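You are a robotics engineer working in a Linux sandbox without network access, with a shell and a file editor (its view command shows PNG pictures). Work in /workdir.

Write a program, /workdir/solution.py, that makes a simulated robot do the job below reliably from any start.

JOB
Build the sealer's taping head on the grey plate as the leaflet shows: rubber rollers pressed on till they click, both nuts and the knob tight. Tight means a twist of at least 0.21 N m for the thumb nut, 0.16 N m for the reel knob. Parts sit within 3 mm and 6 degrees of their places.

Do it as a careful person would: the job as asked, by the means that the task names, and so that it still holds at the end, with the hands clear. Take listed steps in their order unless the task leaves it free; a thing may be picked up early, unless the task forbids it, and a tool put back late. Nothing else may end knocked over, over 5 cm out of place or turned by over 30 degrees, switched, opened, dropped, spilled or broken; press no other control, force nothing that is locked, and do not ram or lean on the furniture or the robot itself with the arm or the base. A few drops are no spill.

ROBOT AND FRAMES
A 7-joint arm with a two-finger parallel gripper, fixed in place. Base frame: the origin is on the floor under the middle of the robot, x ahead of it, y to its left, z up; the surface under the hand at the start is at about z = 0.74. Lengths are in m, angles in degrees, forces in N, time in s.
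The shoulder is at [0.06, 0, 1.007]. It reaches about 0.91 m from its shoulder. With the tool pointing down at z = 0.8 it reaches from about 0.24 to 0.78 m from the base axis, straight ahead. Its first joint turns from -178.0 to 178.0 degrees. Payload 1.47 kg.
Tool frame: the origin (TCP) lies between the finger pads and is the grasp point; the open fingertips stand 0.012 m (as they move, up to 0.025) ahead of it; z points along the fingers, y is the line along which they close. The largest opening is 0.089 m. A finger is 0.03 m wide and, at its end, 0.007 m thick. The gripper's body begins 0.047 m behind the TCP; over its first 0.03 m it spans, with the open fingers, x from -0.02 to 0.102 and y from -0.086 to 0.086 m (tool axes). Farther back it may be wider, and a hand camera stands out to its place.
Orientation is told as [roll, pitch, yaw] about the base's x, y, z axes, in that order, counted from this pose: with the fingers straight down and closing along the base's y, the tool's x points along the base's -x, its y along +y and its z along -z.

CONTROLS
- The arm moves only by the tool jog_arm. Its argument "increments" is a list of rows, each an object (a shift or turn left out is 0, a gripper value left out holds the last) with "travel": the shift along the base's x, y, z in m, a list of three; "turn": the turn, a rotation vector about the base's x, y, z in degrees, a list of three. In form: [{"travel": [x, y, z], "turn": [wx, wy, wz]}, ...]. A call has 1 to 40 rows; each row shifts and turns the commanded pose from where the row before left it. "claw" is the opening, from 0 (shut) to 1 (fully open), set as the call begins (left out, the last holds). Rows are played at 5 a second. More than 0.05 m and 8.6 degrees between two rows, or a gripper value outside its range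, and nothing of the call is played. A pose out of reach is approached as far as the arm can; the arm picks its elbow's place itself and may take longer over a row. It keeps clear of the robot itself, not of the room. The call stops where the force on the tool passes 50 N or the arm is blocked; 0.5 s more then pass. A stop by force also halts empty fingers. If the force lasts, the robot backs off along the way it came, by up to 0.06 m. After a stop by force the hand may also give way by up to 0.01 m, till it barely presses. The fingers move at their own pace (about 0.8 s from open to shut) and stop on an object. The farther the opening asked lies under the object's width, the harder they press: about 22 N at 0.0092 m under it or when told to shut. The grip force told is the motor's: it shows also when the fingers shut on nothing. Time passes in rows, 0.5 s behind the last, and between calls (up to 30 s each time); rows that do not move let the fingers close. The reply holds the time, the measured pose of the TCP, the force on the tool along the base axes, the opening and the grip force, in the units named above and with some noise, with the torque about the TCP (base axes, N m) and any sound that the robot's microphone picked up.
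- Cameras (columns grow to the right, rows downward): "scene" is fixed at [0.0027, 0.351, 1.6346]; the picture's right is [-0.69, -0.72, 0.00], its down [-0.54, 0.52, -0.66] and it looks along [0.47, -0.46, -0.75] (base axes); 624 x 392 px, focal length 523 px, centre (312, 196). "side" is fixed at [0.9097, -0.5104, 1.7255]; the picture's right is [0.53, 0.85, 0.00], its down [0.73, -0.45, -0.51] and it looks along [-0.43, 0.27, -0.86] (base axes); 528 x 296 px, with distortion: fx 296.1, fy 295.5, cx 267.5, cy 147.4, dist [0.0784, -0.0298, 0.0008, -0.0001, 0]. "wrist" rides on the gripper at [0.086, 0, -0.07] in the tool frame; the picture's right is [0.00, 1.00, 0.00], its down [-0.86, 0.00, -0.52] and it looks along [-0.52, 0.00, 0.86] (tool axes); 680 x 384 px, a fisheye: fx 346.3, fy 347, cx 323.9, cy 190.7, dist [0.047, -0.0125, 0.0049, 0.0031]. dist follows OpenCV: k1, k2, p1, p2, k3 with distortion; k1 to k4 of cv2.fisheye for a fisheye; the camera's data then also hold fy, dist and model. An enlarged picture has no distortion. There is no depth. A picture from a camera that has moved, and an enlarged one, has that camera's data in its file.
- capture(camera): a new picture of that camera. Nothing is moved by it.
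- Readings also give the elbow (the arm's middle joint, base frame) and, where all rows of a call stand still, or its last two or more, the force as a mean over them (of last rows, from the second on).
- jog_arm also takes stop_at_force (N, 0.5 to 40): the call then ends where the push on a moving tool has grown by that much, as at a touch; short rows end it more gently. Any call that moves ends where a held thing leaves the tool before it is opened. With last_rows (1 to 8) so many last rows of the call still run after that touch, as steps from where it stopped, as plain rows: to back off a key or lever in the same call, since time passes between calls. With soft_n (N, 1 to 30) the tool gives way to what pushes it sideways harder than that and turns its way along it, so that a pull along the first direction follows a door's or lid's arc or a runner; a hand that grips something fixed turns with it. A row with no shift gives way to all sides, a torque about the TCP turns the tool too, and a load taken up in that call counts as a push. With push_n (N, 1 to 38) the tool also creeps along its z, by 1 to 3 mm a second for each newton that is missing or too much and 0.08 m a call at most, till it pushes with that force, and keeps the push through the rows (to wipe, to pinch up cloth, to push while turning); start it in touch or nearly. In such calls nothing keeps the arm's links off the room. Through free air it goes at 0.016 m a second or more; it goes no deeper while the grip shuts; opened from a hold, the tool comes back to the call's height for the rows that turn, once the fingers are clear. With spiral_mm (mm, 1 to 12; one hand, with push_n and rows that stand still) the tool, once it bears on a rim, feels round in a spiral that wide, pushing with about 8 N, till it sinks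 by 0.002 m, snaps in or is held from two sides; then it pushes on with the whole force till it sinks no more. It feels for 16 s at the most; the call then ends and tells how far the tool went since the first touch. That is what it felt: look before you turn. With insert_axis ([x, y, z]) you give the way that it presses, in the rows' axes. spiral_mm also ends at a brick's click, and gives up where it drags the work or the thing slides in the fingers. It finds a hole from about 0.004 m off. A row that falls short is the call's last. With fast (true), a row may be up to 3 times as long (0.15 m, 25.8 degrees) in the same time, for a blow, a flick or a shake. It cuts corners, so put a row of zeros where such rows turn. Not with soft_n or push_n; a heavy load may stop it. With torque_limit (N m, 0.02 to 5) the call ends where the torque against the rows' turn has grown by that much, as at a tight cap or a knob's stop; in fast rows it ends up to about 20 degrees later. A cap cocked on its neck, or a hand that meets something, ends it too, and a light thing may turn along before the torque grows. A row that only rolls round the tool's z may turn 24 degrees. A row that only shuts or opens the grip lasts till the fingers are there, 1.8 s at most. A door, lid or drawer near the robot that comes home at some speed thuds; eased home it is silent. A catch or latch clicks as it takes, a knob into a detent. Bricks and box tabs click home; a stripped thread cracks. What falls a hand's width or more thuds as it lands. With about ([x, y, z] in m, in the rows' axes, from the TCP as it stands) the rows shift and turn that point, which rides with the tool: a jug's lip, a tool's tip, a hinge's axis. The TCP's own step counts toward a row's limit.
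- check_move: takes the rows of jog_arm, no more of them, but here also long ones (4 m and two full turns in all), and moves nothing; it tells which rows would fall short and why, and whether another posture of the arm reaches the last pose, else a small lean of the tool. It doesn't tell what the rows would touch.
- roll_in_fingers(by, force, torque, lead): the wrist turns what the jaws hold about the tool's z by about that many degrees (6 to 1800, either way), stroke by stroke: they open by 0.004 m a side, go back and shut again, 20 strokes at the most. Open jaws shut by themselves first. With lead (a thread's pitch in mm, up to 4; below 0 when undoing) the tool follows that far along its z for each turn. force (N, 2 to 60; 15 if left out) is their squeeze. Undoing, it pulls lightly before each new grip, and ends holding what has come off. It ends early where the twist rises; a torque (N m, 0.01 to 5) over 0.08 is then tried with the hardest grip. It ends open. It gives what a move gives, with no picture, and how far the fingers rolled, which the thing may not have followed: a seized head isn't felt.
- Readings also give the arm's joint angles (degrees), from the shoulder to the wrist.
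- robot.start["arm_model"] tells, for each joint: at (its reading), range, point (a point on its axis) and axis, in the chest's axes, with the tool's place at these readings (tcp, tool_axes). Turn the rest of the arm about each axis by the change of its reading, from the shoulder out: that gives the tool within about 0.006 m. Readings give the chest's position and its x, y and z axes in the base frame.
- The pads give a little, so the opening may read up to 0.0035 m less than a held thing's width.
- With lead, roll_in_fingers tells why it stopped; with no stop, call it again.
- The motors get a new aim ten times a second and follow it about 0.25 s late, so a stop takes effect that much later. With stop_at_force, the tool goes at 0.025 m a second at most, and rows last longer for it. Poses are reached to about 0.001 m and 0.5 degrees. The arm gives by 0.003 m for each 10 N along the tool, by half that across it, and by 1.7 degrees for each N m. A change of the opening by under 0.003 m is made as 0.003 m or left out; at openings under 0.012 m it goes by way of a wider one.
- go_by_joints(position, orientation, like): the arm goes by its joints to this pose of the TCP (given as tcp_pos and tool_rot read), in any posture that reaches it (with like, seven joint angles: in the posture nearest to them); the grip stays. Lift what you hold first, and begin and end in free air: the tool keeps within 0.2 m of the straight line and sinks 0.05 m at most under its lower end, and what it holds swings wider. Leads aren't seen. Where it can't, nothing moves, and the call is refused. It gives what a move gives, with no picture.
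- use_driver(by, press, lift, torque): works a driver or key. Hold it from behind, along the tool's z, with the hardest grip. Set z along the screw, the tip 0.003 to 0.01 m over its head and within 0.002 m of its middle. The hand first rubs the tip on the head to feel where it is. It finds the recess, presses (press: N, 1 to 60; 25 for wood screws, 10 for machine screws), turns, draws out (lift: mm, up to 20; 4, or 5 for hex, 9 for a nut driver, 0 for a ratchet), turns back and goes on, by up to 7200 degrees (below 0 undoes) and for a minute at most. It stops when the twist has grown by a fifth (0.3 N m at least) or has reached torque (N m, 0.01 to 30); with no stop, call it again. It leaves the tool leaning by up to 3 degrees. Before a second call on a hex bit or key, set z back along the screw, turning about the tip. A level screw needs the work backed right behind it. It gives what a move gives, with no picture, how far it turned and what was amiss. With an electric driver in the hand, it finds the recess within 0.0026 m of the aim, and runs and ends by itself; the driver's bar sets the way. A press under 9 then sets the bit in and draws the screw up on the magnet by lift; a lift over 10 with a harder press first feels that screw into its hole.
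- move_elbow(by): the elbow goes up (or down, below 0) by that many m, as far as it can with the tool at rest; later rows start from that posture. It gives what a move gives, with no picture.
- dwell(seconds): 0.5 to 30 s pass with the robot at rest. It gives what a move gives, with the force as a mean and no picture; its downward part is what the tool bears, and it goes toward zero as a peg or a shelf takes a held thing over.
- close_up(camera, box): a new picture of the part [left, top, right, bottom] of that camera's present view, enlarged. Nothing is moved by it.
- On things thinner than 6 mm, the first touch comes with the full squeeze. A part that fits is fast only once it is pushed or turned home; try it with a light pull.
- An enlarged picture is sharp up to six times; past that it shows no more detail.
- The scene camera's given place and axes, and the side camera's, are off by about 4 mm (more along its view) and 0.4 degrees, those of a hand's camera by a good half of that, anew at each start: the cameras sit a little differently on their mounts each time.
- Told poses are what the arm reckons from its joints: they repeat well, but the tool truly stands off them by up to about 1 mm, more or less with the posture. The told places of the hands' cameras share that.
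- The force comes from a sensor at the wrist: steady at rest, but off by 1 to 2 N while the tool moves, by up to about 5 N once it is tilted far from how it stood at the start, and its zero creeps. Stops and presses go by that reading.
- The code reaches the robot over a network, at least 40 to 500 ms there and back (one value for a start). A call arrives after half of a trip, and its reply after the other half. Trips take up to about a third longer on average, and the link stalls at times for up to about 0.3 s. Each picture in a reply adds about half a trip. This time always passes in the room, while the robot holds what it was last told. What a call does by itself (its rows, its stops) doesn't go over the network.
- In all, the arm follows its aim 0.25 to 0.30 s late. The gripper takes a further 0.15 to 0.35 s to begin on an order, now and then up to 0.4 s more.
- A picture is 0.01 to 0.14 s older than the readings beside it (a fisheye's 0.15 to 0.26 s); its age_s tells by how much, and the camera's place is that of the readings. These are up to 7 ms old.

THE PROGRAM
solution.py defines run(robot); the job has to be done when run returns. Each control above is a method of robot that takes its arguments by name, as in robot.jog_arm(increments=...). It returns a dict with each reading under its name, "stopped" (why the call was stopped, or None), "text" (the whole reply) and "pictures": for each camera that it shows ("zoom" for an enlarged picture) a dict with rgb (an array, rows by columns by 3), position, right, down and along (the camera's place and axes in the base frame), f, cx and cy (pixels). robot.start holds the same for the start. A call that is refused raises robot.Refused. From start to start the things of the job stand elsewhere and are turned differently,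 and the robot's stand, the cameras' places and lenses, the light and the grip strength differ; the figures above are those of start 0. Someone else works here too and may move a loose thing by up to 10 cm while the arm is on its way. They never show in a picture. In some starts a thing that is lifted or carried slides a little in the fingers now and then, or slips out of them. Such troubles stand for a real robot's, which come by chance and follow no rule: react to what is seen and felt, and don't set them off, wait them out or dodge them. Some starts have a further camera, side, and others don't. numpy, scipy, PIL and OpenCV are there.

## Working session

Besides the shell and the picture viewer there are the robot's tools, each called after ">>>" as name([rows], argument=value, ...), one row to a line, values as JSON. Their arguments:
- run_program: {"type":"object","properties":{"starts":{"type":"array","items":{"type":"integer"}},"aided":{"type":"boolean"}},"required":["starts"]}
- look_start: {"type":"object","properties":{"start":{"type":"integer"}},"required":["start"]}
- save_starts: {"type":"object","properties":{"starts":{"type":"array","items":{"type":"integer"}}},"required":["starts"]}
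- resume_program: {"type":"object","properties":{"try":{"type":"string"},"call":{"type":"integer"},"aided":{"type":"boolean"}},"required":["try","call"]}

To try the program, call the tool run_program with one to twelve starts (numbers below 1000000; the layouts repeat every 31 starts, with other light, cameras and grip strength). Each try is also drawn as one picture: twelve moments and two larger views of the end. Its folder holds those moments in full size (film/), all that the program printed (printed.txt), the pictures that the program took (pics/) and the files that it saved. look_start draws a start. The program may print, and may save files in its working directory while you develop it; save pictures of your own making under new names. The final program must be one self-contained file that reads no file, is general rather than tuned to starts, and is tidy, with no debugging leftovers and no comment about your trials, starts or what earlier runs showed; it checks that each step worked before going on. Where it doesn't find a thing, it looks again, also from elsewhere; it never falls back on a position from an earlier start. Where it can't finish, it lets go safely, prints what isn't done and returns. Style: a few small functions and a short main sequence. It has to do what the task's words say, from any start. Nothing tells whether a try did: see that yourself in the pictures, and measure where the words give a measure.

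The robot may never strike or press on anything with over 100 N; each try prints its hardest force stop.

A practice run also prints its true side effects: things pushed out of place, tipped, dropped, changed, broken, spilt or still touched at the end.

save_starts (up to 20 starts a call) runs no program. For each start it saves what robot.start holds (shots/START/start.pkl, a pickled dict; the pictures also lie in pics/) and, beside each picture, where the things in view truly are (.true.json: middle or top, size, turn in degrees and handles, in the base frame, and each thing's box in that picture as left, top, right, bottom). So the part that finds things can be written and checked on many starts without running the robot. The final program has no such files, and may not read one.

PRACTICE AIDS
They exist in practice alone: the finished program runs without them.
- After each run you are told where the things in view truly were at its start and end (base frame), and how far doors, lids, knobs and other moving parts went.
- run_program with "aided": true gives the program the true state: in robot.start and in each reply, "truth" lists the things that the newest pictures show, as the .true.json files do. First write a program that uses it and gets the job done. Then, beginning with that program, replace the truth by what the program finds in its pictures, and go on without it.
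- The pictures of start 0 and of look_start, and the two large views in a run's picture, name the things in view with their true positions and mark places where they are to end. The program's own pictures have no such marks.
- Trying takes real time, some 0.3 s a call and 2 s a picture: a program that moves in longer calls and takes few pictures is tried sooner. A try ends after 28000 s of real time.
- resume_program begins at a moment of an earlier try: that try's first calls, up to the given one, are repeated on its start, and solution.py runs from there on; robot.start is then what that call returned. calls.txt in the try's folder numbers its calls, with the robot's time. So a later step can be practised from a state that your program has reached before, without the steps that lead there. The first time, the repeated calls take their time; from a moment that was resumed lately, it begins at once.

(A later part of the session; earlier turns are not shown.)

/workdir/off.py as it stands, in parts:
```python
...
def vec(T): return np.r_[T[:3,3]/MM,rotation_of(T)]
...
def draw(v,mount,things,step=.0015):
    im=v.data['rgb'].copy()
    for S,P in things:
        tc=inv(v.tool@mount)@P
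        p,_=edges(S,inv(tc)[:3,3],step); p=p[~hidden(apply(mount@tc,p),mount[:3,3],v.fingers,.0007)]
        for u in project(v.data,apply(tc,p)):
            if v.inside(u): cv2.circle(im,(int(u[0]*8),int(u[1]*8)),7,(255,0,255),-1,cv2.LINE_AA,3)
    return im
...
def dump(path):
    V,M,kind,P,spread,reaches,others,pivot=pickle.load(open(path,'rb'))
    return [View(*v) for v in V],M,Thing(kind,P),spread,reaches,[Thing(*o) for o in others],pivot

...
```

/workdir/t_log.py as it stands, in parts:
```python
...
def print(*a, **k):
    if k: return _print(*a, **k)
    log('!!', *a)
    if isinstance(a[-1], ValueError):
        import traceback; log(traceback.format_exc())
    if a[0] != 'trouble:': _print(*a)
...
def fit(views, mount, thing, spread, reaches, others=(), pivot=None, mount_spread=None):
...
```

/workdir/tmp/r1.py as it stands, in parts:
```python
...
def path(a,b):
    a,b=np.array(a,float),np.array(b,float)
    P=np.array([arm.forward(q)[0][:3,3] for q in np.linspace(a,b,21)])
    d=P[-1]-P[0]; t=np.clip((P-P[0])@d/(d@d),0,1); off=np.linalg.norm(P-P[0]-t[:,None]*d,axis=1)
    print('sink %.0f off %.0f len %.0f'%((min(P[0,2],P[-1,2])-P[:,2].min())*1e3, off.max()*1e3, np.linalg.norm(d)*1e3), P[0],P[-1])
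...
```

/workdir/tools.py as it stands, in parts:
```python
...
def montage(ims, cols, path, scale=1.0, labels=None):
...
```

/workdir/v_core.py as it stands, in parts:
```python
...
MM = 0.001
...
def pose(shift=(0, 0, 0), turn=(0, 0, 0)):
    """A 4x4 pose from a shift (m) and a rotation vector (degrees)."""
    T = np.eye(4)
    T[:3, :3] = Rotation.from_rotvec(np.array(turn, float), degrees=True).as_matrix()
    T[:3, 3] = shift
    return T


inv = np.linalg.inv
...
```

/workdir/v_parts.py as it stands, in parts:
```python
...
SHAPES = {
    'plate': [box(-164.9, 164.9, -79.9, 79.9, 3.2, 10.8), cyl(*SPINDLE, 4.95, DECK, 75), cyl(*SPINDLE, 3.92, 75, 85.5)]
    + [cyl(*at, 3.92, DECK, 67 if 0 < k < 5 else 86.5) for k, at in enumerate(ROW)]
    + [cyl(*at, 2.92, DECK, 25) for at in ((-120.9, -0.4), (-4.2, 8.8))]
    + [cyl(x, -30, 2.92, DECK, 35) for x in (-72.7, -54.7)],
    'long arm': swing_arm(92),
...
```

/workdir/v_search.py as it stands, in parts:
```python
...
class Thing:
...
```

```bash
cd /workdir && cat m_act.py t_log.py t_drop.py t_skip.py
```

```text
# ---------------------------------------------------------------- handling the parts

TORQUES = {'nut': 0.32, 'knob': 0.25}
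PITCH = 1.25
ENOUGH = 0.33  # the share of a part's edges that a picture must bear out


def outline_points(thing):
    return apply(thing.pose, some(cloud(thing.kind), 300))


def confirm(bench, thing, reaches):
    """Look closely at a resting part and correct its pose; returns the correction."""
    def fitted(place, *how):
        guess = Thing(thing.kind, place)
        return settle(guess, [view], bench.hand.mount, bench.others(thing), *how), guess.pose

    before, view = thing.pose, bench.hand.look_closely(outline_points(thing))
    share, place = fitted(before, reaches)
    if share < 0.6:
        starts = [pose((x, y, 0)) @ before for x, y in product((-0.011, 0, 0.011), repeat=2)]
        again = max((fitted(start, (7, 4, 2.5, 1.5), propped) for start in starts for propped in (False, True)), key=lambda pair: pair[0])
        share, place = again if again[0] > max(share + 0.15, 0.55) else (share, place)
    if thing.kind in TORQUES and tilt(before) < 45:
        borne, overturned = fitted(place @ pose((0, 0, SHAPES[thing.kind][0].z1), OVERTURNED), (6, 4, 2.5, 1.5))
        if borne > max(share + 0.1, ENOUGH):
            thing.pose = overturned
            raise Trouble(f'the {thing.kind} lies the other way up')
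    if share < ENOUGH:
        bench.lose(thing)
        raise Trouble(f'the {thing.kind} is not where it was')
    thing.pose = place
    if apart(pose(thing.middle) @ pose(turn=rotation_of(place @ inv(before))), pose(apply(before, cloud(thing.kind).mean(0)))) > 0.012:
        raise Trouble(f'the {thing.kind} has shifted')
    return place @ inv(before)


def take(bench, thing, way):
    """Take hold of a part, looking at it on the way down and again before the fingers close."""
    hand, (grip, place, tool, _) = bench.hand, way
    thing.shunned.append(tool)
    hand.grip(grip.width + grip.spare)
    bench.travel(raised(tool, 0.08))
    for reaches in ((6, 4, 2.5, 1.5), (3, 2, 1.5)):
        change = confirm(bench, thing, reaches)
        place, tool = change @ place, change @ tool
        hand.reach(raised(tool, hand.aim[2, 3] - tool[2, 3]), stop_at_force=6)
        hand.reach(tool, stop_at_force=6)
    hand.grip(0)
    if abs(hand.opening - grip.width + MM) > 4 * MM:
        raise Trouble(f'the fingers did not close on the {thing.kind}')
    bench.load, bench.grip, bench.held = thing, grip, inv(hand.pose) @ place
    bench.held[1, 3] -= (bench.held @ grip.frame)[1, 3]
    thing.shunned.pop()


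def look_at_load(bench, target):
    """Measure how the part sits in the fingers, where it may have slid; returns the view, which also shows the target."""
    hand, thing = bench.hand, bench.load
    thing.pose, pads = hand.pose @ bench.held, hand.pose @ pose((0, 0, finger_reach(hand.opening) - PAD))
    view = hand.look_closely(np.vstack([outline_points(thing), target]))
    place, _, share = fit([view], hand.mount, thing, (1, 0.5, 0.15, 0.3, 0.4, 0.4), (3, 2, 1.2, 0.8), pivot=pads)
    share += 0.1
    for down, turn in ((0, 0), (6, 0), (3, 9), (3, -9), (12, 0), (6, 20), (6, -20)):
        guess = Thing(thing.kind, pads @ pose((0, 0, down * MM), (0, turn, 0)) @ inv(pads) @ thing.pose)
        slid, _, borne = fit([view], hand.mount, guess, (3, 0.5, 4, 0.5, 6, 1), (7, 4, 2.5, 1.5, 1, 0.8), pivot=pads)
        if borne > share:
            place, share = slid, borne
    thing.pose, bench.held = place, inv(hand.pose) @ place
    return view


def let_go(bench):
    if bench.load:
        bench.load.pose = bench.hand.pose @ bench.held
    opening = bench.grip.width if bench.load else bench.hand.opening
    bench.load = None
    bench.hand.grip(opening + TO_LET_GO)


def set_down(bench, goal):
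    """Stand or lay the held part on the table."""
    hand, thing = bench.hand, bench.load
    bench.travel(raised(goal @ inv(bench.held), 0.04))
    look_at_load(bench, goal[:3, 3])
    tool = goal @ inv(bench.held)
    hand.reach(raised(tool, 0.02), stop_at_force=6)
    hand.move(raised(tool, -0.005), stride=0.003, stop_at_force=4)
    if hand.pose[2, 3] > tool[2, 3] + 8 * MM:
        raise Trouble('something is in the way on the table')
    let_go(bench)
    thing.pose = goal
    bench.rise()


def nudges(kind):
    """Small changes of place to try when a part meets its pin's tip."""
    size = 1.0 if kind in TORQUES else 1.5
    return [pose(), pose()] + [pose(turn=(0, 0, turn)) @ pose((size * ring * MM, 0, 0)) @ pose(turn=(0, 0, -turn))
                               for ring, every in ((1, 60), (1.9, 45)) for turn in range(0, 360, every)]


def take_aim(bench, step, seat):
    """From just over the pin, measure the part and its base; returns whether the base was seen there."""
    hand, base = bench.hand, bench.get(step.base)
    hover = raised(base.pose @ seat @ inv(bench.held), step.tip + 0.018)
    if np.hypot(*(hover - hand.aim)[:2, 3]) < 0.02:
        hand.reach(hover)
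    else:
        bench.travel(hover)
    view = look_at_load(bench, raised(base.pose @ seat, step.tip - 0.015)[:3, 3])
    spread = (1, 1, 0.03, 0.01, 0.01, 0.1 if step.base == 'plate' else 1)
    place, _, share = fit([view], hand.mount, base, spread, (3, 2, 1, 0.7), bench.others(base))
    if share > ENOUGH:
        bench.follow(base, place)
    return share > ENOUGH


def holds_fast(hand):
    """Try the held part with a light pull."""
    return bool(hand.move(raised(hand.aim, 5 * MM), stride=MM, stop_at_force=4))


def thread_takes(hand):
    """Give a nut its first part of a turn; returns whether it then holds."""
    turn = min(150, hand.arm.high[6] - hand.joints[6])
    hand.move(hand.aim @ pose((0, 0, PITCH * MM * turn / 360), (0, 0, turn)), torque_limit=0.1)
    return holds_fast(hand)


def put_on(bench, step, goal):
    """Bring the held part down over its pin till it sits, or till its thread has taken; returns its seat."""
    hand, base = bench.hand, bench.get(step.base)
    seat, threaded = inv(base.pose) @ goal, step.kind in TORQUES
    short = step.tip - 3 * MM if threaded else 2.5 * MM if step.base == 'plate' else 0.02
    for count, nudge in enumerate(nudges(step.kind)):
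        if not take_aim(bench, step, seat) and count == 0:
            bench.find_plate_again()
            continue
        tool, hand.sounds = base.pose @ seat @ nudge @ inv(bench.held), ''
        if threaded and (tilt(tool) > 3 or abs(bench.held[0, 3]) > 3 * MM):
            raise Trouble(f'the {step.kind} sits askew in the fingers')
        hand.reach(raised(tool, step.tip + 3 * MM))
        hand.move(raised(tool, -4 * MM), stride=0.005, stop_at_force=8 if threaded else 10)
        if hand.pose[2, 3] - tool[2, 3] < short and (not threaded or thread_takes(hand)):
            return base.pose @ seat
        hand.reach(raised(hand.aim, tool[2, 3] + step.tip + 0.018 - hand.aim[2, 3]))
    raise Trouble(f'the {step.kind} does not go on')


def tighten(hand, kind):
    """Roll a nut down its thread; returns whether it came tight."""
    for _ in range(8):
        stopped = hand.do('roll_in_fingers', by=1800, force=20, torque=TORQUES[kind], lead=PITCH)
        if stopped:
            felt = re.search(r'(\d+\.\d+) N m', stopped)
            return float(felt[1]) > 0.8 * TORQUES[kind] if felt else 'torque asked for' in stopped
    return False


def press_home(hand, goal):
    """Press a rubber roller down with the fingertips, astride its pin; returns whether it clicked."""
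    spin, opening = np.degrees(np.arctan2(-hand.aim[0, 1], hand.aim[1, 1])), 0.014
    tool = pose(goal[:3, 3] + (0, 0, 0.05 + finger_reach(opening)), (0, 0, spin)) @ DOWN
    for _ in range(2):
        if 'snap' not in hand.sounds:
            hand.reach(raised(hand.aim, tool[2, 3] + 0.025 - hand.aim[2, 3]))
            hand.grip(opening)
            hand.reach(raised(tool, 0.025))
            hand.move(raised(tool, -0.018), stride=0.002, stop_at_force=36)
    return 'snap' in hand.sounds


def height_over_seat(bench, thing, goal):
    """Look at a part that was let go; returns how far it stands proud, or None if it is not on its pin."""
    bench.hand.reach(raised(bench.hand.aim, 0.05))
    thing.pose = goal
    view = bench.hand.look_closely(outline_points(thing))
    fits = [fit([view], bench.hand.mount, Thing(thing.kind, raised(goal, height)), (0.5, 0.5, 3, 0.3, 0.3, 1), (4, 3, 2, 1.5),
                bench.others(thing)) for height in (0, 8 * MM)]
    place, _, share = max(fits, key=lambda result: result[2])
    return place[2, 3] - goal[2, 3] if share > ENOUGH else None


def fix_in_place(bench, step, thing, goal):
    """Put the held part on, fasten it and check it; returns whether it is fitted."""
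    hand, again = bench.hand, np.linalg.norm(thing.pose[:3, 3] - goal[:3, 3]) < 0.016
    if not (again and holds_fast(hand)):
        goal = put_on(bench, step, goal)
    firm = step.kind in TORQUES and tighten(hand, step.kind)
    let_go(bench)
    firm = firm or step.base != 'plate' and press_home(hand, goal)
    height = height_over_seat(bench, thing, goal)
    if height is None and not firm:
        bench.lose(thing)
        raise Trouble(f'the {step.kind} is not on its pin')
    thing.fitted = (firm or step.kind not in TORQUES) and (again or (height or 0) < 3.5 * MM)
    if not thing.fitted:
        thing.pose = raised(goal, height)
    return thing.fitted


def make_ready(bench, thing, seats):
    """Move a part to where it can be taken upright, or else a loose neighbour out of its way."""
    near = cKDTree(thing.points)
    distance = {other: near.query(other.points)[0].min() for other in bench.things if other.kind in GRIPS and not other.fitted}
    for part in sorted(distance, key=distance.get):
        way = distance[part] < 0.05 and plan_regrasp(bench.arm, part, bench.table, bench.obstacles(part), seats * (part is thing))
        if way:
            take(bench, part, way)
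            return set_down(bench, way.goal)
    bench.lose(thing)
    raise Trouble(f'there is no room to take the {thing.kind}')


def fit_part(bench, step):
    """One try at a step; returns whether the part is fitted."""
    thing, base = bench.spare(step.kind), bench.get(step.base)
    seats = [base.pose @ step.seat @ pose(turn=(0, 0, yaw)) for yaw in step.yaws]
    way = plan(bench.arm, thing, GRIPS[thing.kind], [0], seats, bench.obstacles(thing))
    if not way:
        make_ready(bench, thing, seats)
        return False
    take(bench, thing, way)
    return fix_in_place(bench, step, thing, way.goal)


def recover(bench):
    """After a trouble: put down what is still held, or look for what has fallen."""
    hand, thing = bench.hand, bench.load
    if thing and hand.reading['grip_force'] > 3 and hand.opening > bench.grip.width / 2:
        points = bench.obstacles(thing)
        for turn in ways_to_rest(thing.kind):
            goals = free_places(bench.arm, thing.kind, turn, bench.table, points)
            value, goal = best_goal(bench.arm, thing.kind, bench.grip, bench.held, goals, points)
            if value > 0:
                return set_down(bench, goal)
        lower(bench)
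    let_go(bench)
    bench.rise()
    if thing:
        bench.lose(thing)


def lower(bench):
    """Bring the held part straight down till it touches."""
    drop = bench.carried(bench.hand.aim)[:, 2].min() - TABLE
    bench.hand.move(raised(bench.hand.aim, -drop), stop_at_force=4)


def keep_trying(bench, action, tries):
    """Whether an action came off, with the bench put in order after each trouble."""
    troubled = False
    for _ in range(tries):
        try:
            if troubled:
                recover(bench)
            troubled = False
            if action() in (None, True):
                return True
        except (Trouble, ValueError) as why:
            print('trouble:', why)
            troubled = True
    return False


def run(robot):
    bench, left = Bench(robot), list(STEPS)
    if keep_trying(bench, bench.survey, 3):
        while left and keep_trying(bench, lambda: fit_part(bench, left[0]), 14):
            left.pop(0)
    if not keep_trying(bench, lambda: recover(bench), 3) and bench.load:
        keep_trying(bench, lambda: (lower(bench), let_go(bench), bench.rise())[-1], 1)
    print('not done: ' + ', '.join(step.kind for step in left) if left else 'the taping head is built')


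import pickle, time as _time, sys as _sys
np.set_printoptions(precision=1, suppress=True, linewidth=220)
LOG = open('log.txt', 'w', buffering=1); CALLS = [0]; TRUTH = [None]; BENCH = [None]
def log(*a): print(f'{CALLS[0]:4d}', *a, file=LOG)
def vec(T): return np.r_[T[:3, 3] / MM, rotation_of(T)]
_print = print
def print(*a, **k):
    if k: return _print(*a, **k)
    log('!!', *a)
    if isinstance(a[-1], ValueError):
        import traceback; log(traceback.format_exc())
    if a[0] != 'trouble:': _print(*a)
_STD = ('clock','tcp_pos','tool_rot','force','torque','gripper_width','grip_force','joint angles','elbow','chest position','chest axes')
class _Robot:
    def __init__(s, r): s.r, s.start, s.Refused = r, r.start, r.Refused
    def __getattr__(s, name):
        def call(**k):
            CALLS[0] += 1
            try: r = getattr(s.r, name)(**k)
            except s.Refused as e: CALLS[0] -= 1; log('    REFUSED', name, e); raise
            if r.get('truth'): TRUTH[0] = r['truth']
            if 'tcp_pos' in r and name not in ('capture', 'close_up'):
                extra = [l[:110] for l in r['text'].split('\n') if l.split(':')[0] not in _STD and not l.startswith(('joints allow', 'stopped in', 'truth', 'mean force', 'strokes')) and l.strip()]
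                if r['stopped'] or name == 'roll_in_fingers' or k.get('claw') == 0 or r.get('heard'):
                    log('   ', name[:4], 's%s' % k['stop_at_force'] if 'stop_at_force' in k else 'shut' if k.get('claw') == 0 else '', 'F', np.array(r['force']), 'z %.1f w %.1f g %.0f' % (r['tcp_pos'][2] * 1e3 - 740, r['gripper_width'] * 1e3, r['grip_force']), re.sub(r'the force on the tool changed.*|; the commanded.*|stopped in ', '', r['stopped'] or '')[:80], r.get('heard') or '', r.get('fingers rolled') or '')
            return r
        return call
def draw(v, mount, things, name):
    im = v.data['rgb'].copy()
    for kind, P, colour in things:
        tc = inv(v.tool @ mount) @ P
        p, _ = edges(SHAPES[kind], inv(tc)[:3, 3], .002); p = p[~hidden(apply(mount @ tc, p), mount[:3, 3], v.fingers, .0007)]
        for u in project(v.data, apply(tc, p)):
            if v.inside(u): cv2.circle(im, (int(u[0] * 8), int(u[1] * 8)), 7, colour, -1, cv2.LINE_AA, 3)
    cv2.imwrite(name, im[..., ::-1])
_fit = fit
def fit(views, mount, thing, spread, reaches, others=(), pivot=None, mount_spread=None):
    P, M, share = _fit(views, mount, thing, spread, reaches, others, pivot, mount_spread)
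    f = _sys._getframe(1); who = f.f_code.co_name
    if who == 'settle' and f.f_back.f_back.f_code.co_name == 'fitted' and FIRST: who = 'confirm'; del FIRST[:]
    SHARES.append(share)
    if who == 'look_at_load' and spread[0] == 1 or who in ('confirm', 'calibrate', 'take_aim', 'height_over_seat'):
        pv = thing.pose if pivot is None else pivot
        if who in ('calibrate', 'take_aim'): log('  fit', who, thing.kind, vec(inv(pv) @ P @ inv(thing.pose) @ pv), '%.2f' % share, vec(inv(mount) @ M) if mount_spread else '', versus(thing.kind, P))
        draw(views[0], M, [(thing.kind, P, (255, 0, 255))], f'f{CALLS[0]:04d}_{who}_{thing.kind.split()[0]}.jpg')
        pickle.dump(([(v.data, v.tool, 2 * (abs(v.fingers[1].y) - v.fingers[1].b)) for v in views], mount, thing.kind, thing.pose, spread, reaches, [(o.kind, o.pose) for o in others], pivot), open(f'f{CALLS[0]:04d}_{who}_{thing.kind.split()[0]}.pkl', 'wb')) if DUMP else 0
    return P, M, share
FIRST = []; _confirm = confirm
def confirm(bench, thing, reaches):
    FIRST.append(1); n, m, P = len(SHARES), thing.middle, thing.pose; del CANDS[:]
    try: return _confirm(bench, thing, reaches)
    finally:
        S = SHARES[n:n + 20 if SHARES[n] < .6 else n + 2]; S = S if thing.kind in TORQUES and len(S) in (2, 20) else S[:19] + [0] if len(S) > 2 else S[:1] + [0]
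        log('  conf', thing.kind, (thing.middle - m) / MM, rotation_of(thing.pose @ inv(P)), '%.2f' % S[0], 'multi %.2f' % max(S[1:-1]) if len(S) > 2 else '', 'flip %.2f' % S[-1] if S[-1] else '', versus(thing.kind, thing.pose))
SHARES = []; DUMP = True; T0 = _time.time()
NAMES={'taping head plate':'plate','long swing arm':'long arm','short swing arm':'short arm','spacer tube':'spacer','wiping brush':'brush','cover plate':'cover','reel hub':'hub','parcel tape roll':'tape','thumb nut':'nut','reel knob':'knob'}
def versus(kind, P):
    T = [t for t in TRUTH[0] or [] if NAMES.get(t['name'], t['name']) == kind or t['name'] == 'rubber roller' and kind in ('red roller', 'black roller')]
    if not T: return ''
    c = apply(P, (cloud(kind).min(0) + cloud(kind).max(0)) / 2); t = min(T, key=lambda t: np.linalg.norm(c - t['centre'])); d = (t['centre'] - c) / MM
    return f"TRUE {d} tilt {t['tilt']}/{tilt(P):.0f}" if abs(d).max() > 3 or abs(min(t['tilt'], 180 - t['tilt']) - tilt(P)) > 2 or kind in TORQUES and (t['tilt'] > 135) != (P[2, 2] < -.7) else ''
_locate = locate; _settle = settle; _guesses = guesses; CANDS = []
def guesses(*a):
    r = _guesses(*a); CANDS.extend([q, None, None] for q, _ in r); return r
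def settle(thing, *a):
    share = _settle(thing, *a)
    for c in CANDS:
        if c[1] is None: c[1:] = share, thing; break
    return share
def locate(layers, table, kind, *a):
    del CANDS[:]; t = _locate(layers, table, kind, *a); C = sorted(((q + 1.5 * s, c) for q, s, c in CANDS), key=lambda p: -p[0]); del CANDS[:]
    if not t or BENCH[0] or C[0][0] < 1.5 or versus(kind, t.pose): log('  locate', kind, bool(t), [(round(float(q), 2), c.middle / MM, round(tilt(c.pose))) for q, c in C[:2]], versus(kind, t.pose) if t else '')
    return t
_take = take
def take(bench, thing, way):
    log('TAKE', thing.kind, thing.middle / MM, 'tilt %.0f/%.0f' % (tilt(way.tool), np.degrees(np.arccos(thing.pose[2, 2].clip(-1, 1)))), '>%.0f/%.0f' % (tilt(way.goal @ inv(way.place) @ way.tool), tilt(way.goal)), 'awk%.0f' % (way.grip.width / MM) if way.grip.spare < .012 else '', bench.arm.solve(way.tool).round())
    _take(bench, thing, way)
_look_at_load = look_at_load
def look_at_load(bench, target):
    before = bench.held; v = _look_at_load(bench, target); d = vec(bench.held @ inv(before))
    log('  load', bench.load.kind, d, '%.2f' % SHARES[-8], '%.2f' % max(SHARES[-7:]), versus(bench.load.kind, bench.load.pose))
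    draw(v, bench.hand.mount, [(bench.load.kind, bench.load.pose, (255, 0, 255))], f'f{CALLS[0]:04d}_load_{bench.load.kind.split()[0]}.jpg')
    return v
_hos = height_over_seat
def height_over_seat(bench, thing, goal):
    h = _hos(bench, thing, goal); log('  seat', thing.kind, h if h is None else '%.1f' % (h / MM), '%.2f' % max(SHARES[-2:]), versus(thing.kind, goal)); return h
_fit_part = fit_part
def fit_part(bench, step):
    BENCH[0] = bench; h = bench.hand
    pickle.dump((h.mount, h.told_mount, vars(bench.table), [(t.kind, t.pose, t.fitted) for t in bench.things], [s is step for s in STEPS].index(True)), open(f'state{CALLS[0]:04d}.pkl', 'wb'))
    log('STEP', step.kind, 'clock %.0f wall %.0f cpu %.0f' % (h.reading['clock'], _time.time() - T0, _time.process_time()))
    return _fit_part(bench, step)
_find = Bench.find_missing
def _find_missing(self, views, **k):
    pickle.dump((self.hand.mount, vars(self.table), [(v.data, v.tool, self.hand.opening) for v in views], [(t.kind, t.pose) for t in self.things]), open(f'scan{CALLS[0]:04d}.pkl', 'wb'))
    if not BENCH[0]: log('  table', vec(self.table.pose), self.table.white * 100, len(views))
    _find(self, views, **k)
Bench.find_missing = _find_missing
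_run = run
RESUME = None
def run(robot):
    robot = _Robot(robot)
    try:
        if RESUME:
            mount, told, table, things, k = pickle.loads(RESUME)
            def survey(b):
                b.hand.mount, b.hand.told_mount, b.table = mount, told, Table.__new__(Table); vars(b.table).update(table)
                for kind, P, fitted in things: b.things.append(Thing(kind, P)); b.things[-1].fitted = fitted
            Bench.survey = survey; del STEPS[:k]
        _run(robot)
    except Exception:
        import traceback; log(traceback.format_exc()); _print("CRASH")
    log('END wall %.0f' % (_time.time() - T0))


import os
START = int(os.getcwd().split('start')[-1]); RNG = np.random.default_rng(START); DROPPED = set()
_take2 = take
def take(bench, thing, way):
    _take2(bench, thing, way); h = bench.hand
    if START % 31 in (11, 15) or id(thing) in DROPPED or thing.kind in DROPPED or tilt(way.tool) > 5: return
    DROPPED.add(thing.kind)
    if RNG.random() < (.85 if thing.kind in ('nut', 'knob', 'brush', 'short arm') else .15):
        a, lean, z = RNG.uniform(0, 6.3), RNG.uniform(4, 14), RNG.uniform(.05, .1)
        h.move(raised(h.aim, z)); h.move(h.aim @ pose(turn=(lean * np.cos(a), lean * np.sin(a), 0))); h.grip(way.grip.width + .008); h.grip(way.grip.width + .02); h.move(raised(h.aim, .02)); h.grip(0)
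        raise Trouble('DROP %s from %.0f' % (thing.kind, z * 1e3))
_keep = keep_trying
def keep_trying(bench, action, tries):
    ok = _keep(bench, action, tries)
    if not ok and tries > 5: log('!! GAVE UP'); _keep(bench, lambda: recover(bench), 2)
    return ok or tries > 5


def tighten(hand, kind): return True
_hos2 = height_over_seat
def height_over_seat(bench, thing, goal):
    h = _hos2(bench, thing, goal); return 0 if thing.kind in TORQUES else h
```

```bash
cd /workdir && ls runs/027_start170 runs/027_start170/pics | head -40; cat off.py tools.py; cat runs/027_start170/printed.txt | head -20
```

```text
runs/027_start170:
calls.txt
f0046_calibrate_plate.jpg
f0046_calibrate_plate.pkl
f0094_calibrate_plate.jpg
f0094_calibrate_plate.pkl
f0142_calibrate_plate.jpg
f0142_calibrate_plate.pkl
film
film.png
log.txt
pics
printed.txt
solution.py

runs/027_start170/pics:
000_scene.json
000_scene.png
000_side.json
000_side.png
000_wrist.json
000_wrist.png
003_wrist.json
003_wrist.png
007_wrist.json
007_wrist.png
011_wrist.json
011_wrist.png
014_wrist.json
014_wrist.png
018_wrist.json
018_wrist.png
021_wrist.json
021_wrist.png
025_wrist.json
025_wrist.png
029_wrist.json
029_wrist.png
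032_wrist.json
032_wrist.png
from tools import *
exec(''.join(open(f'/workdir/{n}.py').read() for n in ['v_core','v_parts','v_fit','v_find','v_search','m_arm','m_plan','m_bench','m_act']))
np.set_printoptions(precision=2,suppress=True,linewidth=200)
def vec(T): return np.r_[T[:3,3]/MM,rotation_of(T)]
def pic(path):
    d=json.load(open(path+'.json')); d['rgb']=np.ascontiguousarray(rd(path+'.png')); return d
def draw(v,mount,things,step=.0015):
    im=v.data['rgb'].copy()
    for S,P in things:
        tc=inv(v.tool@mount)@P
        p,_=edges(S,inv(tc)[:3,3],step); p=p[~hidden(apply(mount@tc,p),mount[:3,3],v.fingers,.0007)]
        for u in project(v.data,apply(tc,p)):
            if v.inside(u): cv2.circle(im,(int(u[0]*8),int(u[1]*8)),7,(255,0,255),-1,cv2.LINE_AA,3)
    return im
def survey(n):
    M,L=pickle.load(open(glob.glob(f'/workdir/runs/*_start{n}/log.pkl')[-1],'rb')); return M,[View(*l) for l in L]
def ortho(views,M,z,lo,hi,res):
    x,y=np.meshgrid(np.arange(lo[0],hi[0],res),np.arange(hi[1],lo[1],-res)); P=np.dstack([x,y,x*0+z])
    out=np.zeros((*x.shape,3),np.uint8); best=np.full(x.shape,1e9)
    for v in views:
        C=v.tool@M; u=project(v.data,apply(inv(C),P)); d=np.linalg.norm(P-C[:3,3],axis=2)+np.where(v.inside(u)&(u[...,1]<245),0,1e9)
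        im=cv2.remap(v.data['rgb'],u.astype(np.float32),None,cv2.INTER_LINEAR); m=d<best; out[m]=im[m]; best[m]=d[m]
    return out
NAMES={'taping head plate':'plate','long swing arm':'long arm','short swing arm':'short arm','knurled roller':'knurled roller','guide roller':'guide roller','spacer tube':'spacer','wiping brush':'brush','cover plate':'cover','reel hub':'hub','parcel tape roll':'tape','rubber roller':'roller','thumb nut':'nut','reel knob':'knob'}
def truth(n):
    T=[]
    for f in glob.glob(f'/workdir/shots/{n%31}/pics/*.true.json'):
        for t in json.load(open(f))['things']:
            if not any(t['name']==u['name'] and t['centre']==u['centre'] for u in T): T.append(t)
    out=[]
    for t in T:
        k=NAMES[t['name']]
        if t['tilt']>45:
            H={'roller':50,'spacer':58}.get(k,55)
            P=pose(t['centre'],(0,0,t['yaw']+90))@pose(turn=(0,90,0))@pose((0,0,-H/2000))
        else:
            P=pose((*t['centre'][:2],t['foot_top_z'][0]),(0,0,t['yaw']))@pose({'long arm':(-.046,0,0),'short arm':(-.037,0,0),'brush':(0,.008,0)}.get(k,(0,0,0)))
        out.append((k,P))
    return out
def calibrated(n):
    M0,V=survey(n); T=truth(n); P=[p for k,p in T if k=='plate'][0]
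    near=sorted(V,key=lambda v:np.linalg.norm(v.tool[:2,3]-P[:2,3]))[:5]
    P,M,sh=fit(near,M0,Thing('plate',P),(.3,.3,.01,.05,.05,2),(8,5,3,2,1.5,1,1),mount_spread=(3,3,4,.3,.3,.3))
    return M0,M,V,T
def dump(path):
    V,M,kind,P,spread,reaches,others,pivot=pickle.load(open(path,'rb'))
    return [View(*v) for v in V],M,Thing(kind,P),spread,reaches,[Thing(*o) for o in others],pivot

def camera_pose(p): return frame([p[k] for k in ('right','down','along')],p['position'])
def table_of(d):
    t=Table.__new__(Table); vars(t).update(d); return t
def scanned(path):
    M,tb,V,things=pickle.load(open(path,'rb')); return M,table_of(tb),[View(*v) for v in V],[Thing(*t) for t in things]
import pickle, numpy as np, cv2, json, glob, os
def load(s): return pickle.load(open(f'/workdir/shots/{s}/start.pkl','rb'))
def montage(ims, cols, path, scale=1.0, labels=None):
    h=max(i.shape[0] for i in ims); w=max(i.shape[1] for i in ims)
    rows=(len(ims)+cols-1)//cols
    M=np.zeros((rows*h,cols*w,3),np.uint8)
    for k,i in enumerate(ims):
        i=np.ascontiguousarray(i).copy()
        if labels: cv2.putText(i,str(labels[k]),(5,22),0,0.7,(255,0,255),2)
        M[k//cols*h:k//cols*h+i.shape[0],k%cols*w:k%cols*w+i.shape[1]]=i
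    if scale!=1: M=cv2.resize(M,None,fx=scale,fy=scale,interpolation=cv2.INTER_AREA if scale<1 else cv2.INTER_CUBIC)
    cv2.imwrite(path,M[...,::-1])
def rd(p): return cv2.imread(p)[...,::-1]
not done: long arm, short arm, knurled roller, guide roller, spacer, spacer, cover, nut, nut, red roller, black roller, brush, hub, tape, knob
```

View /workdir/runs/027_start170/f0046_calibrate_plate.jpg

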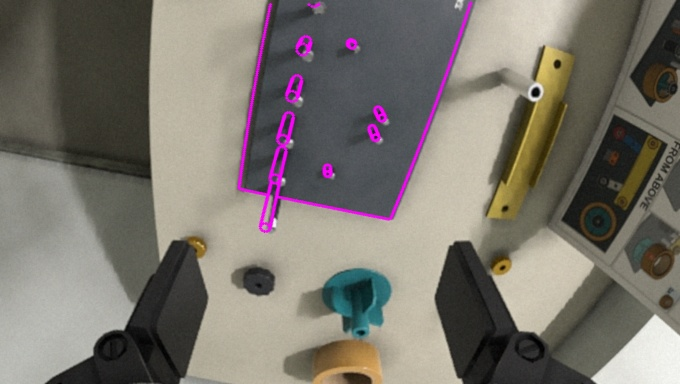

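```bash
cd /workdir && cat > tmp/c1.py <<'E'
import sys; sys.path.insert(0,'/workdir')
from off import *
import time
V,M,th,spread,reaches,others,pivot=dump('runs/027_start170/f0046_calibrate_plate.pkl')
print(vec(th.pose))
for R in [(8,5,3,2,1.5,1,1,.7),(12,12,8,8,5,5,3,2,1.5,1,1,.7),(16,12,8,5,3,2,1.5,1,1,.7),(8,8,8,5,5,3,3,2,1.5,1,1,.7)]:
  for ms in [(3,3,4,.3,.3,.3),(3,3,4,.1,.1,.1)]:
    t=time.time();P,M2,sh=fit(V,M,th,spread,R,mount_spread=ms)
    print(R,vec(inv(th.pose)@P),vec(inv(M)@M2),round(sh,2),round(time.time()-t,1))
P,M2,sh=fit(V,M,th,spread,reaches,mount_spread=(3,3,4,.3,.3,.3))
montage([draw(v,M2,[(SHAPES['plate'],P)],.004) for v in V],2,'tmp/a.png')
E
python3 tmp/c1.py; grep -h "calibrate" runs/02[3-7]*/log.txt | cut -c1-120
```

```text
[535.13 158.83 739.98   0.55   0.35 132.65]
(8, 5, 3, 2, 1.5, 1, 1, 0.7) [-2.56  1.22 -0.05 -0.07  0.27 -0.31] [ 0.09  6.86 -2.61  0.8   0.03  0.07] 0.17 0.7
(8, 5, 3, 2, 1.5, 1, 1, 0.7) [-2.58  1.26 -0.05 -0.09  0.27 -0.26] [-0.03  6.5  -2.57  0.73  0.06  0.04] 0.17 0.7
(12, 12, 8, 8, 5, 5, 3, 2, 1.5, 1, 1, 0.7) [-2.9   1.43 -0.06 -0.13  0.24 -0.13] [-0.35  7.78 -3.49  0.89  0.23  0.2 ] 0.17 1.2
(12, 12, 8, 8, 5, 5, 3, 2, 1.5, 1, 1, 0.7) [-2.68  1.38 -0.05 -0.12  0.25 -0.22] [ 0.08  6.57 -2.57  0.74  0.05  0.03] 0.17 1.2
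(16, 12, 8, 5, 3, 2, 1.5, 1, 1, 0.7) [-2.9   1.43 -0.06 -0.13  0.24 -0.13] [-0.35  7.78 -3.49  0.89  0.23  0.2 ] 0.17 1.0
(16, 12, 8, 5, 3, 2, 1.5, 1, 1, 0.7) [-2.6   1.27 -0.05 -0.1   0.27 -0.26] [-0.06  6.5  -2.58  0.73  0.06  0.04] 0.17 1.0
(8, 8, 8, 5, 5, 3, 3, 2, 1.5, 1, 1, 0.7) [-2.9   1.43 -0.06 -0.13  0.24 -0.13] [-0.35  7.78 -3.49  0.89  0.23  0.2 ] 0.17 1.1
(8, 8, 8, 5, 5, 3, 3, 2, 1.5, 1, 1, 0.7) [-2.69  1.38 -0.05 -0.12  0.25 -0.22] [ 0.09  6.57 -2.57  0.74  0.05  0.03] 0.17 1.1
  58   fit calibrate plate [ 2.8 -1.4  0.   0.1 -0.4 -0.2] 0.56 [-1.5  1.5  4.2 -0.   0.1  0.2] 
  58   fit calibrate plate [-2.   1.4  0.   0.2  0.4 -0.3] 0.56 [-2.  -2.7  2.1 -0.2  0.3  0.1] 
  58   fit calibrate plate [-0.7  0.9  0.   0.1  0.1 -0. ] 0.55 [-0.5 -0.1  0.1  0.1  0.1  0.1] 
  58   fit calibrate plate [-1.   0.7  0.  -0.3  0.6 -0.1] 0.56 [-0.3 -1.6  4.1 -0.1  0.1  0.2] 
  46   fit calibrate plate [ 1.4  0.7  0.  -0.1 -0.2 -0.2] 0.54 [ 0.6 -0.3  0.7 -0.2  0.1  0.1] 
  58   fit calibrate plate [ 0.1  1.6  0.1  0.1  0.6 -0.1] 0.48 [ 0.3 -2.7  4.5 -0.3  0.2  0.2] 
  46   fit calibrate plate [ 3.8 -2.6  0.  -0.   0.1 -0.1] 0.55 [-1.6  2.6  2.5 -0.2 -0.  -0. ] 
  46   fit calibrate plate [ 3.6  0.5 -0.  -0.1  0.2 -0.2] 0.47 [ 0.5  0.2  2.1 -0.5  0.2  0.2] 
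  58   fit calibrate plate [-0.7 -0.8  0.  -0.3 -0.  -0.2] 0.50 [-1.2 -3.1 -0.5 -0.4  0.   0.1] 
  58   fit calibrate plate [ 0.4 -2.2  0.   0.  -0.1 -0.1] 0.54 [-2.2  0.5  0.  -0.2  0.1  0.1] 
  58   fit calibrate plate [ 6.  -2.3 -0.  -0.2 -0.  -0.1] 0.63 [ 0.6  4.4  1.  -0.2 -0.  -0. ] 
  46   fit calibrate plate [ 4.2 -0.2  0.   0.1  0.1 -0.6] 0.62 [-1.3  1.8  2.6 -0.4  0.   0.5] 
  46   fit calibrate plate [ 3.7  1.  -0.   0.2 -0.1  0. ] 0.49 [-0.4  1.1  2.1 -0.4 -0.   0. ] 
  46   fit calibrate plate [ 1.7  2.1  0.  -0.2  0.5  0. ] 0.55 [ 1.3  0.   4.4 -0.1  0.2  0. ] 
  46   fit calibrate plate [-2.4  0.9  0.1  0.1  0.1  0. ] 0.59 [ 0.9  0.4  0.6 -0.3 -0.1 -0. ] 
  46   fit calibrate plate [ 1.4 -1.3 -0.  -0.1  0.3  0.2] 0.59 [ 0.4  1.7  1.7 -0.  -0.2 -0.2] 
  58   fit calibrate plate [ 1.1  0.4  0.   0.  -0.2 -0.2] 0.25 [-1.  -1.6  2.1 -0.7  0.4  0.3] 
  46   fit calibrate plate [ 1.9  1.4 -0.   0.   0.1  0. ] 0.31 [-0.   2.2 -0.8 -0.1 -0.  -0.1] TRUE [ 4.6  0.9 -0.8] ti
  46   fit calibrate plate [-4.   0.  -0.   0.   0.  -0.1] 0.53 [-0.1 -4.4 -1.  -0.1  0.   0.1] 
  58   fit calibrate plate [ 3.   2.3  0.   0.3  0.1 -0.2] 0.58 [ 1.4  0.7  2.8 -0.3  0.3  0.2] 
  46   fit calibrate plate [-1.7 -2.3 -0.   0.   0.  -0.1] 0.52 [-3.  -3.   1.2 -0.3  0.   0.1] 
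  46   fit calibrate plate [-2.6  1.2 -0.1 -0.1  0.3 -0.3] 0.17 [ 0.1  6.9 -2.6  0.8  0.   0.1] TRUE [ 2.8  4.7 -0.8] ti
  94   fit calibrate plate [-4.   0.4 -0.   0.   0.1 -0.3] 0.14 [-0.   5.6  0.2  0.6 -0.2 -0.1] TRUE [ 1.3  4.7 -0.8] ti
 142   fit calibrate plate [-3.9 -0.3 -0.   0.   0.1 -0.3] 0.17 [-0.3  7.5 -0.3  0.9 -0.2 -0.1] TRUE [ 0.7  4.7 -0.7] ti
  46   fit calibrate plate [ 1.2 -2.5 -0.   0.   0.1 -0.1] 0.52 [-2.6  0.3  0.8 -0.3  0.   0.1] 
  58   fit calibrate plate [ 2.2 -3.6 -0.  -0.2  0.2  0.1] 0.57 [-0.6  1.8 -3.2 -0.4 -0.1 -0.1] 
  46   fit calibrate plate [-1.2 -0.4 -0.  -0.2 -0.  -0.1] 0.49 [ 0.1 -0.1  0.2 -0.1  0.   0. ] 
```

View /workdir/tmp/a.png

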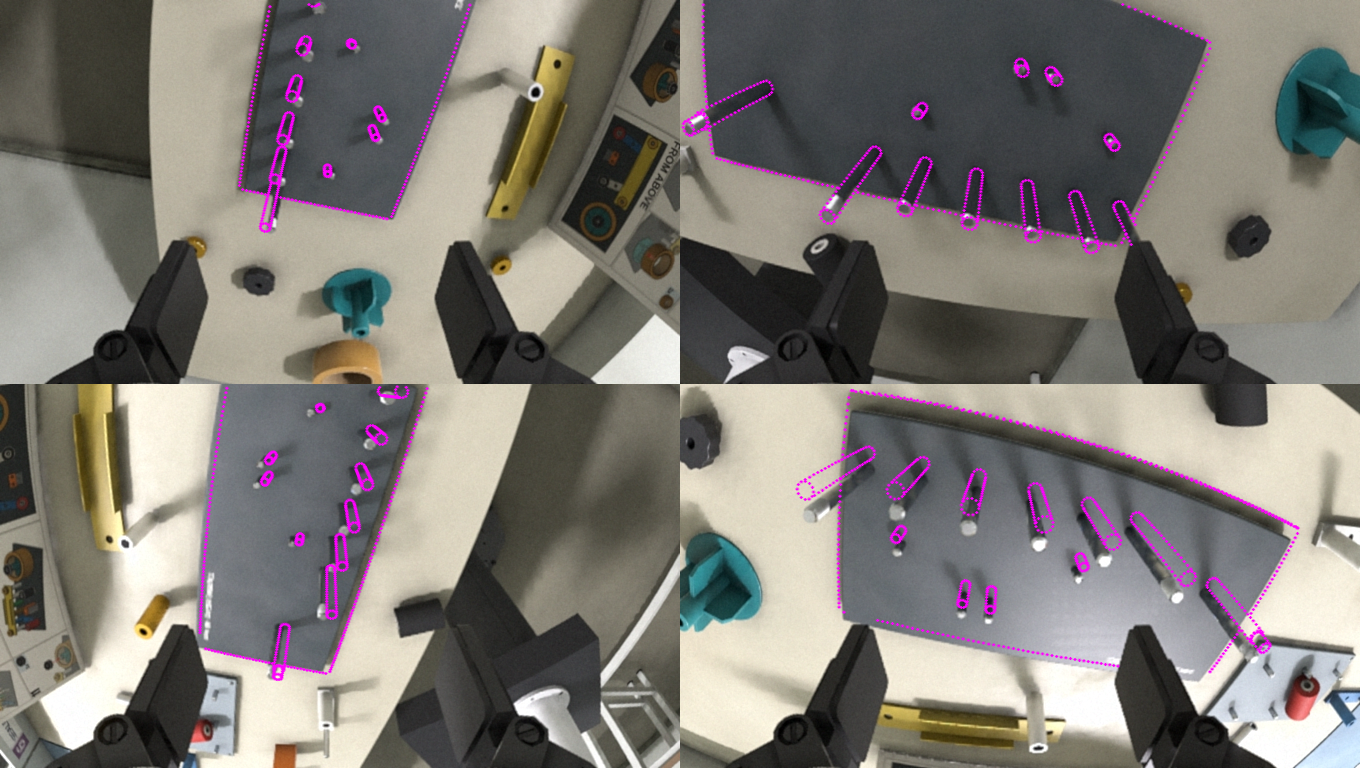

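```bash
cd /workdir && grep "calibrate" runs/02[3-7]*/log.txt | awk '{print $1, $2}' | head -0; for f in runs/0[12]*/log.txt; do s=$(grep -h "fit calibrate" $f | head -1 | sed 's/.*\] \(0\.[0-9]*\) \[.*/\1/'); echo -n "$(dirname $f | cut -d/ -f2):$s "; done; echo; ls runs/*/f*calibrate_plate.pkl | wc -l
cat > tmp/c2.py <<'E'
import sys; sys.path.insert(0,'/workdir')
from off import *
import time
for f in sorted(glob.glob('runs/*/f00*calibrate_plate.pkl')):
    V,M,th,spread,reaches,others,pivot=dump(f)
    t=time.time();R=[]
    for x,y in product((-6,0,6),(-10,-5,0,5,10)):
        g=Thing('plate',th.pose@pose((x*MM,y*MM,0)))
        P,M2,sh=fit(V,M,g,spread,(6,4,2.5,1.5,1,.7),mount_spread=(3,3,4,.3,.3,.3)); R.append((sh,P,M2))
    sh,P,M2=max(R,key=lambda r:r[0])
    print(f[5:24],''.join(str(int(r[0]*10)) for r in R),round(sh,2),vec(inv(th.pose)@P).round(1),vec(inv(M)@M2).round(1),round(time.time()-t,1),flush=True)
E
timeout 550 python3 tmp/c2.py
```

```text
010_start5: 011_start0: 012_start0: 013_start0: 014_start31: 015_start63: 015_start65: 015_start68: 015_start70: 015_start71: 015_start73: 015_start77: 015_start81: 016_start0:0.54 017_start0:0.50 018_start101:0.49 018_start104:0.57 018_start108:0.56 018_start94:0.52 019_start101: 020_start94: 021_start94: 022_start94: 023_start101: 024_start101: 025_start124:0.56 025_start126:0.56 025_start127:0.55 025_start128:0.56 025_start129:0.54 025_start130:0.48 025_start131:0.55 025_start133:0.47 025_start134:0.50 025_start135: 025_start136:0.54 025_start137:0.63 026_start125:0.62 026_start132:0.49 026_start138:0.55 026_start139:0.59 026_start140:0.59 026_start141:0.25 027_start156:0.31 027_start163:0.53 027_start166:0.58 027_start169:0.52 027_start170:0.17 027_start171:0.52 027_start172:0.57 027_start174:0.49 
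33Traceback (most recent call last):
  File "/workdir/tmp/c2.py", line 5, in <module>
    V,M,th,spread,reaches,others,pivot=dump(f)
                                       ~~~~^^^
  File "/workdir/off.py", line 46, in dump
    V,M,kind,P,spread,reaches,others,pivot=pickle.load(open(path,'rb'))
                                           ~~~~~~~~~~~^^^^^^^^^^^^^^^^^
EOFError: Ran out of input
```

```bash
cd /workdir && sed -i 's/^    V,M,th,spread,reaches,others,pivot=dump(f)/    if os.path.getsize(f)==0: continue\n    V,M,th,spread,reaches,others,pivot=dump(f)/' tmp/c2.py && timeout 570 python3 tmp/c2.py
```

```text
Traceback (most recent call last):
  File "/workdir/tmp/c2.py", line 6, in <module>
    V,M,th,spread,reaches,others,pivot=dump(f)
                                       ~~~~^^^
  File "/workdir/off.py", line 46, in dump
    V,M,kind,P,spread,reaches,others,pivot=pickle.load(open(path,'rb'))
                                           ~~~~~~~~~~~^^^^^^^^^^^^^^^^^
EOFError: Ran out of input
```

```bash
cd /workdir && ls -la runs/*/f00*calibrate_plate.pkl | awk '{print $5,$9}' | head -40; df -h /workdir | tail -1
```

```text
783970 runs/016_start0/f0058_calibrate_plate.pkl
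3136586 runs/017_start0/f0058_calibrate_plate.pkl
3136586 runs/018_start101/f0058_calibrate_plate.pkl
3136586 runs/018_start104/f0058_calibrate_plate.pkl
3136586 runs/018_start108/f0058_calibrate_plate.pkl
3136586 runs/018_start94/f0058_calibrate_plate.pkl
3136586 runs/025_start124/f0058_calibrate_plate.pkl
3136586 runs/025_start126/f0058_calibrate_plate.pkl
3136586 runs/025_start127/f0058_calibrate_plate.pkl
3136586 runs/025_start128/f0058_calibrate_plate.pkl
3136586 runs/025_start129/f0046_calibrate_plate.pkl
3136586 runs/025_start130/f0058_calibrate_plate.pkl
3136586 runs/025_start131/f0046_calibrate_plate.pkl
3136586 runs/025_start133/f0046_calibrate_plate.pkl
3136586 runs/025_start134/f0058_calibrate_plate.pkl
3136586 runs/025_start136/f0058_calibrate_plate.pkl
3136586 runs/025_start137/f0058_calibrate_plate.pkl
3136586 runs/026_start125/f0046_calibrate_plate.pkl
3136586 runs/026_start132/f0046_calibrate_plate.pkl
3136586 runs/026_start138/f0046_calibrate_plate.pkl
3136586 runs/026_start139/f0046_calibrate_plate.pkl
3136586 runs/026_start140/f0046_calibrate_plate.pkl
3136586 runs/026_start141/f0058_calibrate_plate.pkl
3136586 runs/027_start156/f0046_calibrate_plate.pkl
3136586 runs/027_start163/f0046_calibrate_plate.pkl
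3136586 runs/027_start166/f0058_calibrate_plate.pkl
3136586 runs/027_start169/f0046_calibrate_plate.pkl
3136586 runs/027_start170/f0046_calibrate_plate.pkl
3136586 runs/027_start170/f0094_calibrate_plate.pkl
3136586 runs/027_start171/f0046_calibrate_plate.pkl
3136586 runs/027_start172/f0058_calibrate_plate.pkl
3136586 runs/027_start174/f0046_calibrate_plate.pkl
/dev/vda        252G   11G   72G  13% /
```

```bash
cd /workdir && sed -i 's/getsize(f)==0/getsize(f)<1e6/' tmp/c2.py && timeout 570 python3 tmp/c2.py
```

```text
017_start0/f0058_ca 151111555115511 0.5 [-0.  -0.8 -0.  -0.4  0.3 -0. ] [ 1.1 -0.  -3.5 -0.2 -0.  -0. ] 8.1
018_start101/f0058_ 244112441114411 0.49 [ 2.6 -2.2  0.  -0.1  0.4  0.1] [-2.   1.2  3.4 -0.2 -0.2 -0.2] 7.9
018_start104/f0058_ 115511155101520 0.57 [-0.5  2.   0.   0.1  0.3  0.2] [-0.2 -1.1  4.5 -0.1  0.2  0.1] 8.1
018_start108/f0058_ 012110555115511 0.56 [ 1.1  0.7  0.  -0.  -0.7  0.2] [ 0.2 -2.5  5.3 -0.2 -0.1 -0.1] 8.1
018_start94/f0058_c 121511255112521 0.52 [-0.1  0.5 -0.   0.1 -0.3 -0. ] [ 0.1 -0.6 -3.9 -0.  -0.   0. ] 7.9
025_start124/f0058_ 022101555115551 0.56 [ 2.8 -1.4  0.   0.1 -0.4 -0.2] [-1.4  1.5  4.2 -0.   0.1  0.2] 8.0
025_start126/f0058_ 135511155102331 0.55 [-2.   1.4  0.   0.2  0.4 -0.3] [-2.  -2.8  2.1 -0.2  0.3  0.1] 7.9
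025_start127/f0058_ 155511155112251 0.55 [-0.7  0.9  0.   0.1  0.1 -0. ] [-0.5 -0.1  0.1  0.1  0.1  0.1] 7.7
025_start128/f0058_ 155511555112111 0.56 [-1.   0.7  0.  -0.3  0.6 -0.1] [-0.3 -1.6  4.1 -0.1  0.1  0.2] 7.8
025_start129/f0046_ 012201255112551 0.54 [ 1.4  0.7  0.  -0.1 -0.2 -0.2] [ 0.5 -0.4  0.7 -0.2  0.1  0.1] 7.8
025_start130/f0058_ 134411444101441 0.48 [ 0.1  1.6  0.1  0.1  0.6 -0.1] [ 0.3 -2.7  4.5 -0.3  0.2  0.2] 8.2
025_start131/f0046_ 122100552115521 0.55 [ 3.8 -2.7  0.  -0.   0.1 -0.1] [-1.6  2.7  2.5 -0.2 -0.   0. ] 8.2
025_start133/f0046_ 011211142111441 0.47 [ 3.6  0.5 -0.  -0.1  0.2 -0.2] [ 0.5  0.2  2.1 -0.4  0.2  0.2] 8.2
025_start134/f0058_ 155311555115511 0.51 [-0.7 -0.8  0.  -0.3 -0.  -0.2] [-1.2 -3.1 -0.5 -0.4  0.   0.1] 8.1
025_start136/f0058_ 155111552115521 0.54 [ 0.3 -2.2  0.   0.  -0.1 -0.2] [-2.2  0.5  0.1 -0.2  0.1  0.1] 8.1
025_start137/f0058_ 132202222066621 0.63 [ 6.  -2.3 -0.  -0.2 -0.  -0.1] [ 0.6  4.4  1.  -0.2 -0.  -0. ] 8.2
026_start125/f0046_ 023311263111621 0.62 [ 4.2 -0.2  0.   0.1  0.1 -0.6] [-1.3  1.8  2.6 -0.4  0.   0.5] 8.2
026_start132/f0046_ 122201244112441 0.49 [ 3.6  1.  -0.   0.2 -0.1  0.1] [-0.4  1.1  2.1 -0.4 -0.   0. ] 8.1
026_start138/f0046_ 121211155115551 0.55 [ 1.7  2.1  0.  -0.2  0.5  0. ] [ 1.3  0.   4.4 -0.1  0.2 -0. ] 8.1
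026_start139/f0046_ 155511555112251 0.59 [-2.4  0.9  0.1  0.1  0.1 -0. ] [ 0.9  0.4  0.6 -0.3 -0.1 -0. ] 8.0
026_start140/f0046_ 022111552115521 0.59 [ 1.4 -1.3 -0.  -0.1  0.3  0.2] [ 0.4  1.7  1.7 -0.  -0.2 -0.2] 7.9
026_start141/f0058_ 012211125105554 0.5 [ 3.   1.9  0.  -0.  -0.  -0.1] [ 2.2 -0.7  1.3 -0.4  0.2  0.1] 7.7
027_start156/f0046_ 002220136211366 0.62 [ 4.1  4.7 -0.  -0.1 -0.3 -0.1] [ 3.4 -0.3 -1.  -0.6  0.1  0. ] 7.6
027_start163/f0046_ 125511252212311 0.53 [-4.   0.  -0.   0.   0.  -0.1] [-0.1 -4.4 -1.  -0.1  0.   0.1] 7.6
027_start166/f0058_ 033211135203552 0.58 [ 3.   2.3  0.   0.3  0.1 -0.2] [ 1.4  0.7  2.8 -0.2  0.3  0.2] 7.7
027_start169/f0046_ 255215552115520 0.52 [-1.7 -2.3 -0.   0.   0.  -0.1] [-3.  -3.   1.2 -0.3 -0.   0.1] 8.1
027_start170/f0046_ 241101411011110 0.43 [-1.2 -4.1 -0.1 -0.2  0.2 -0.1] [ 1.7  1.2 -8.4  0.1  0.1 -0. ] 7.8
027_start170/f0094_ 141111411111110 0.4 [-2.1 -3.8 -0.  -0.1  0.5 -0.2] [ 1.7  1.1 -8.3  0.   0.1  0. ] 7.8
027_start171/f0046_ 055001551105521 0.52 [ 1.2 -2.6 -0.   0.   0.1 -0.1] [-2.6  0.3  0.8 -0.3  0.   0.1] 8.1
027_start172/f0058_ 121102551115511 0.57 [ 2.2 -3.6 -0.  -0.2  0.2  0.1] [-0.6  1.8 -3.2 -0.4 -0.2 -0.1] 8.0
027_start174/f0046_ 144111444114441 0.5 [-1.2 -0.4 -0.  -0.2 -0.  -0.1] [ 0.1 -0.1  0.2 -0.1  0.   0. ] 8.0
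```

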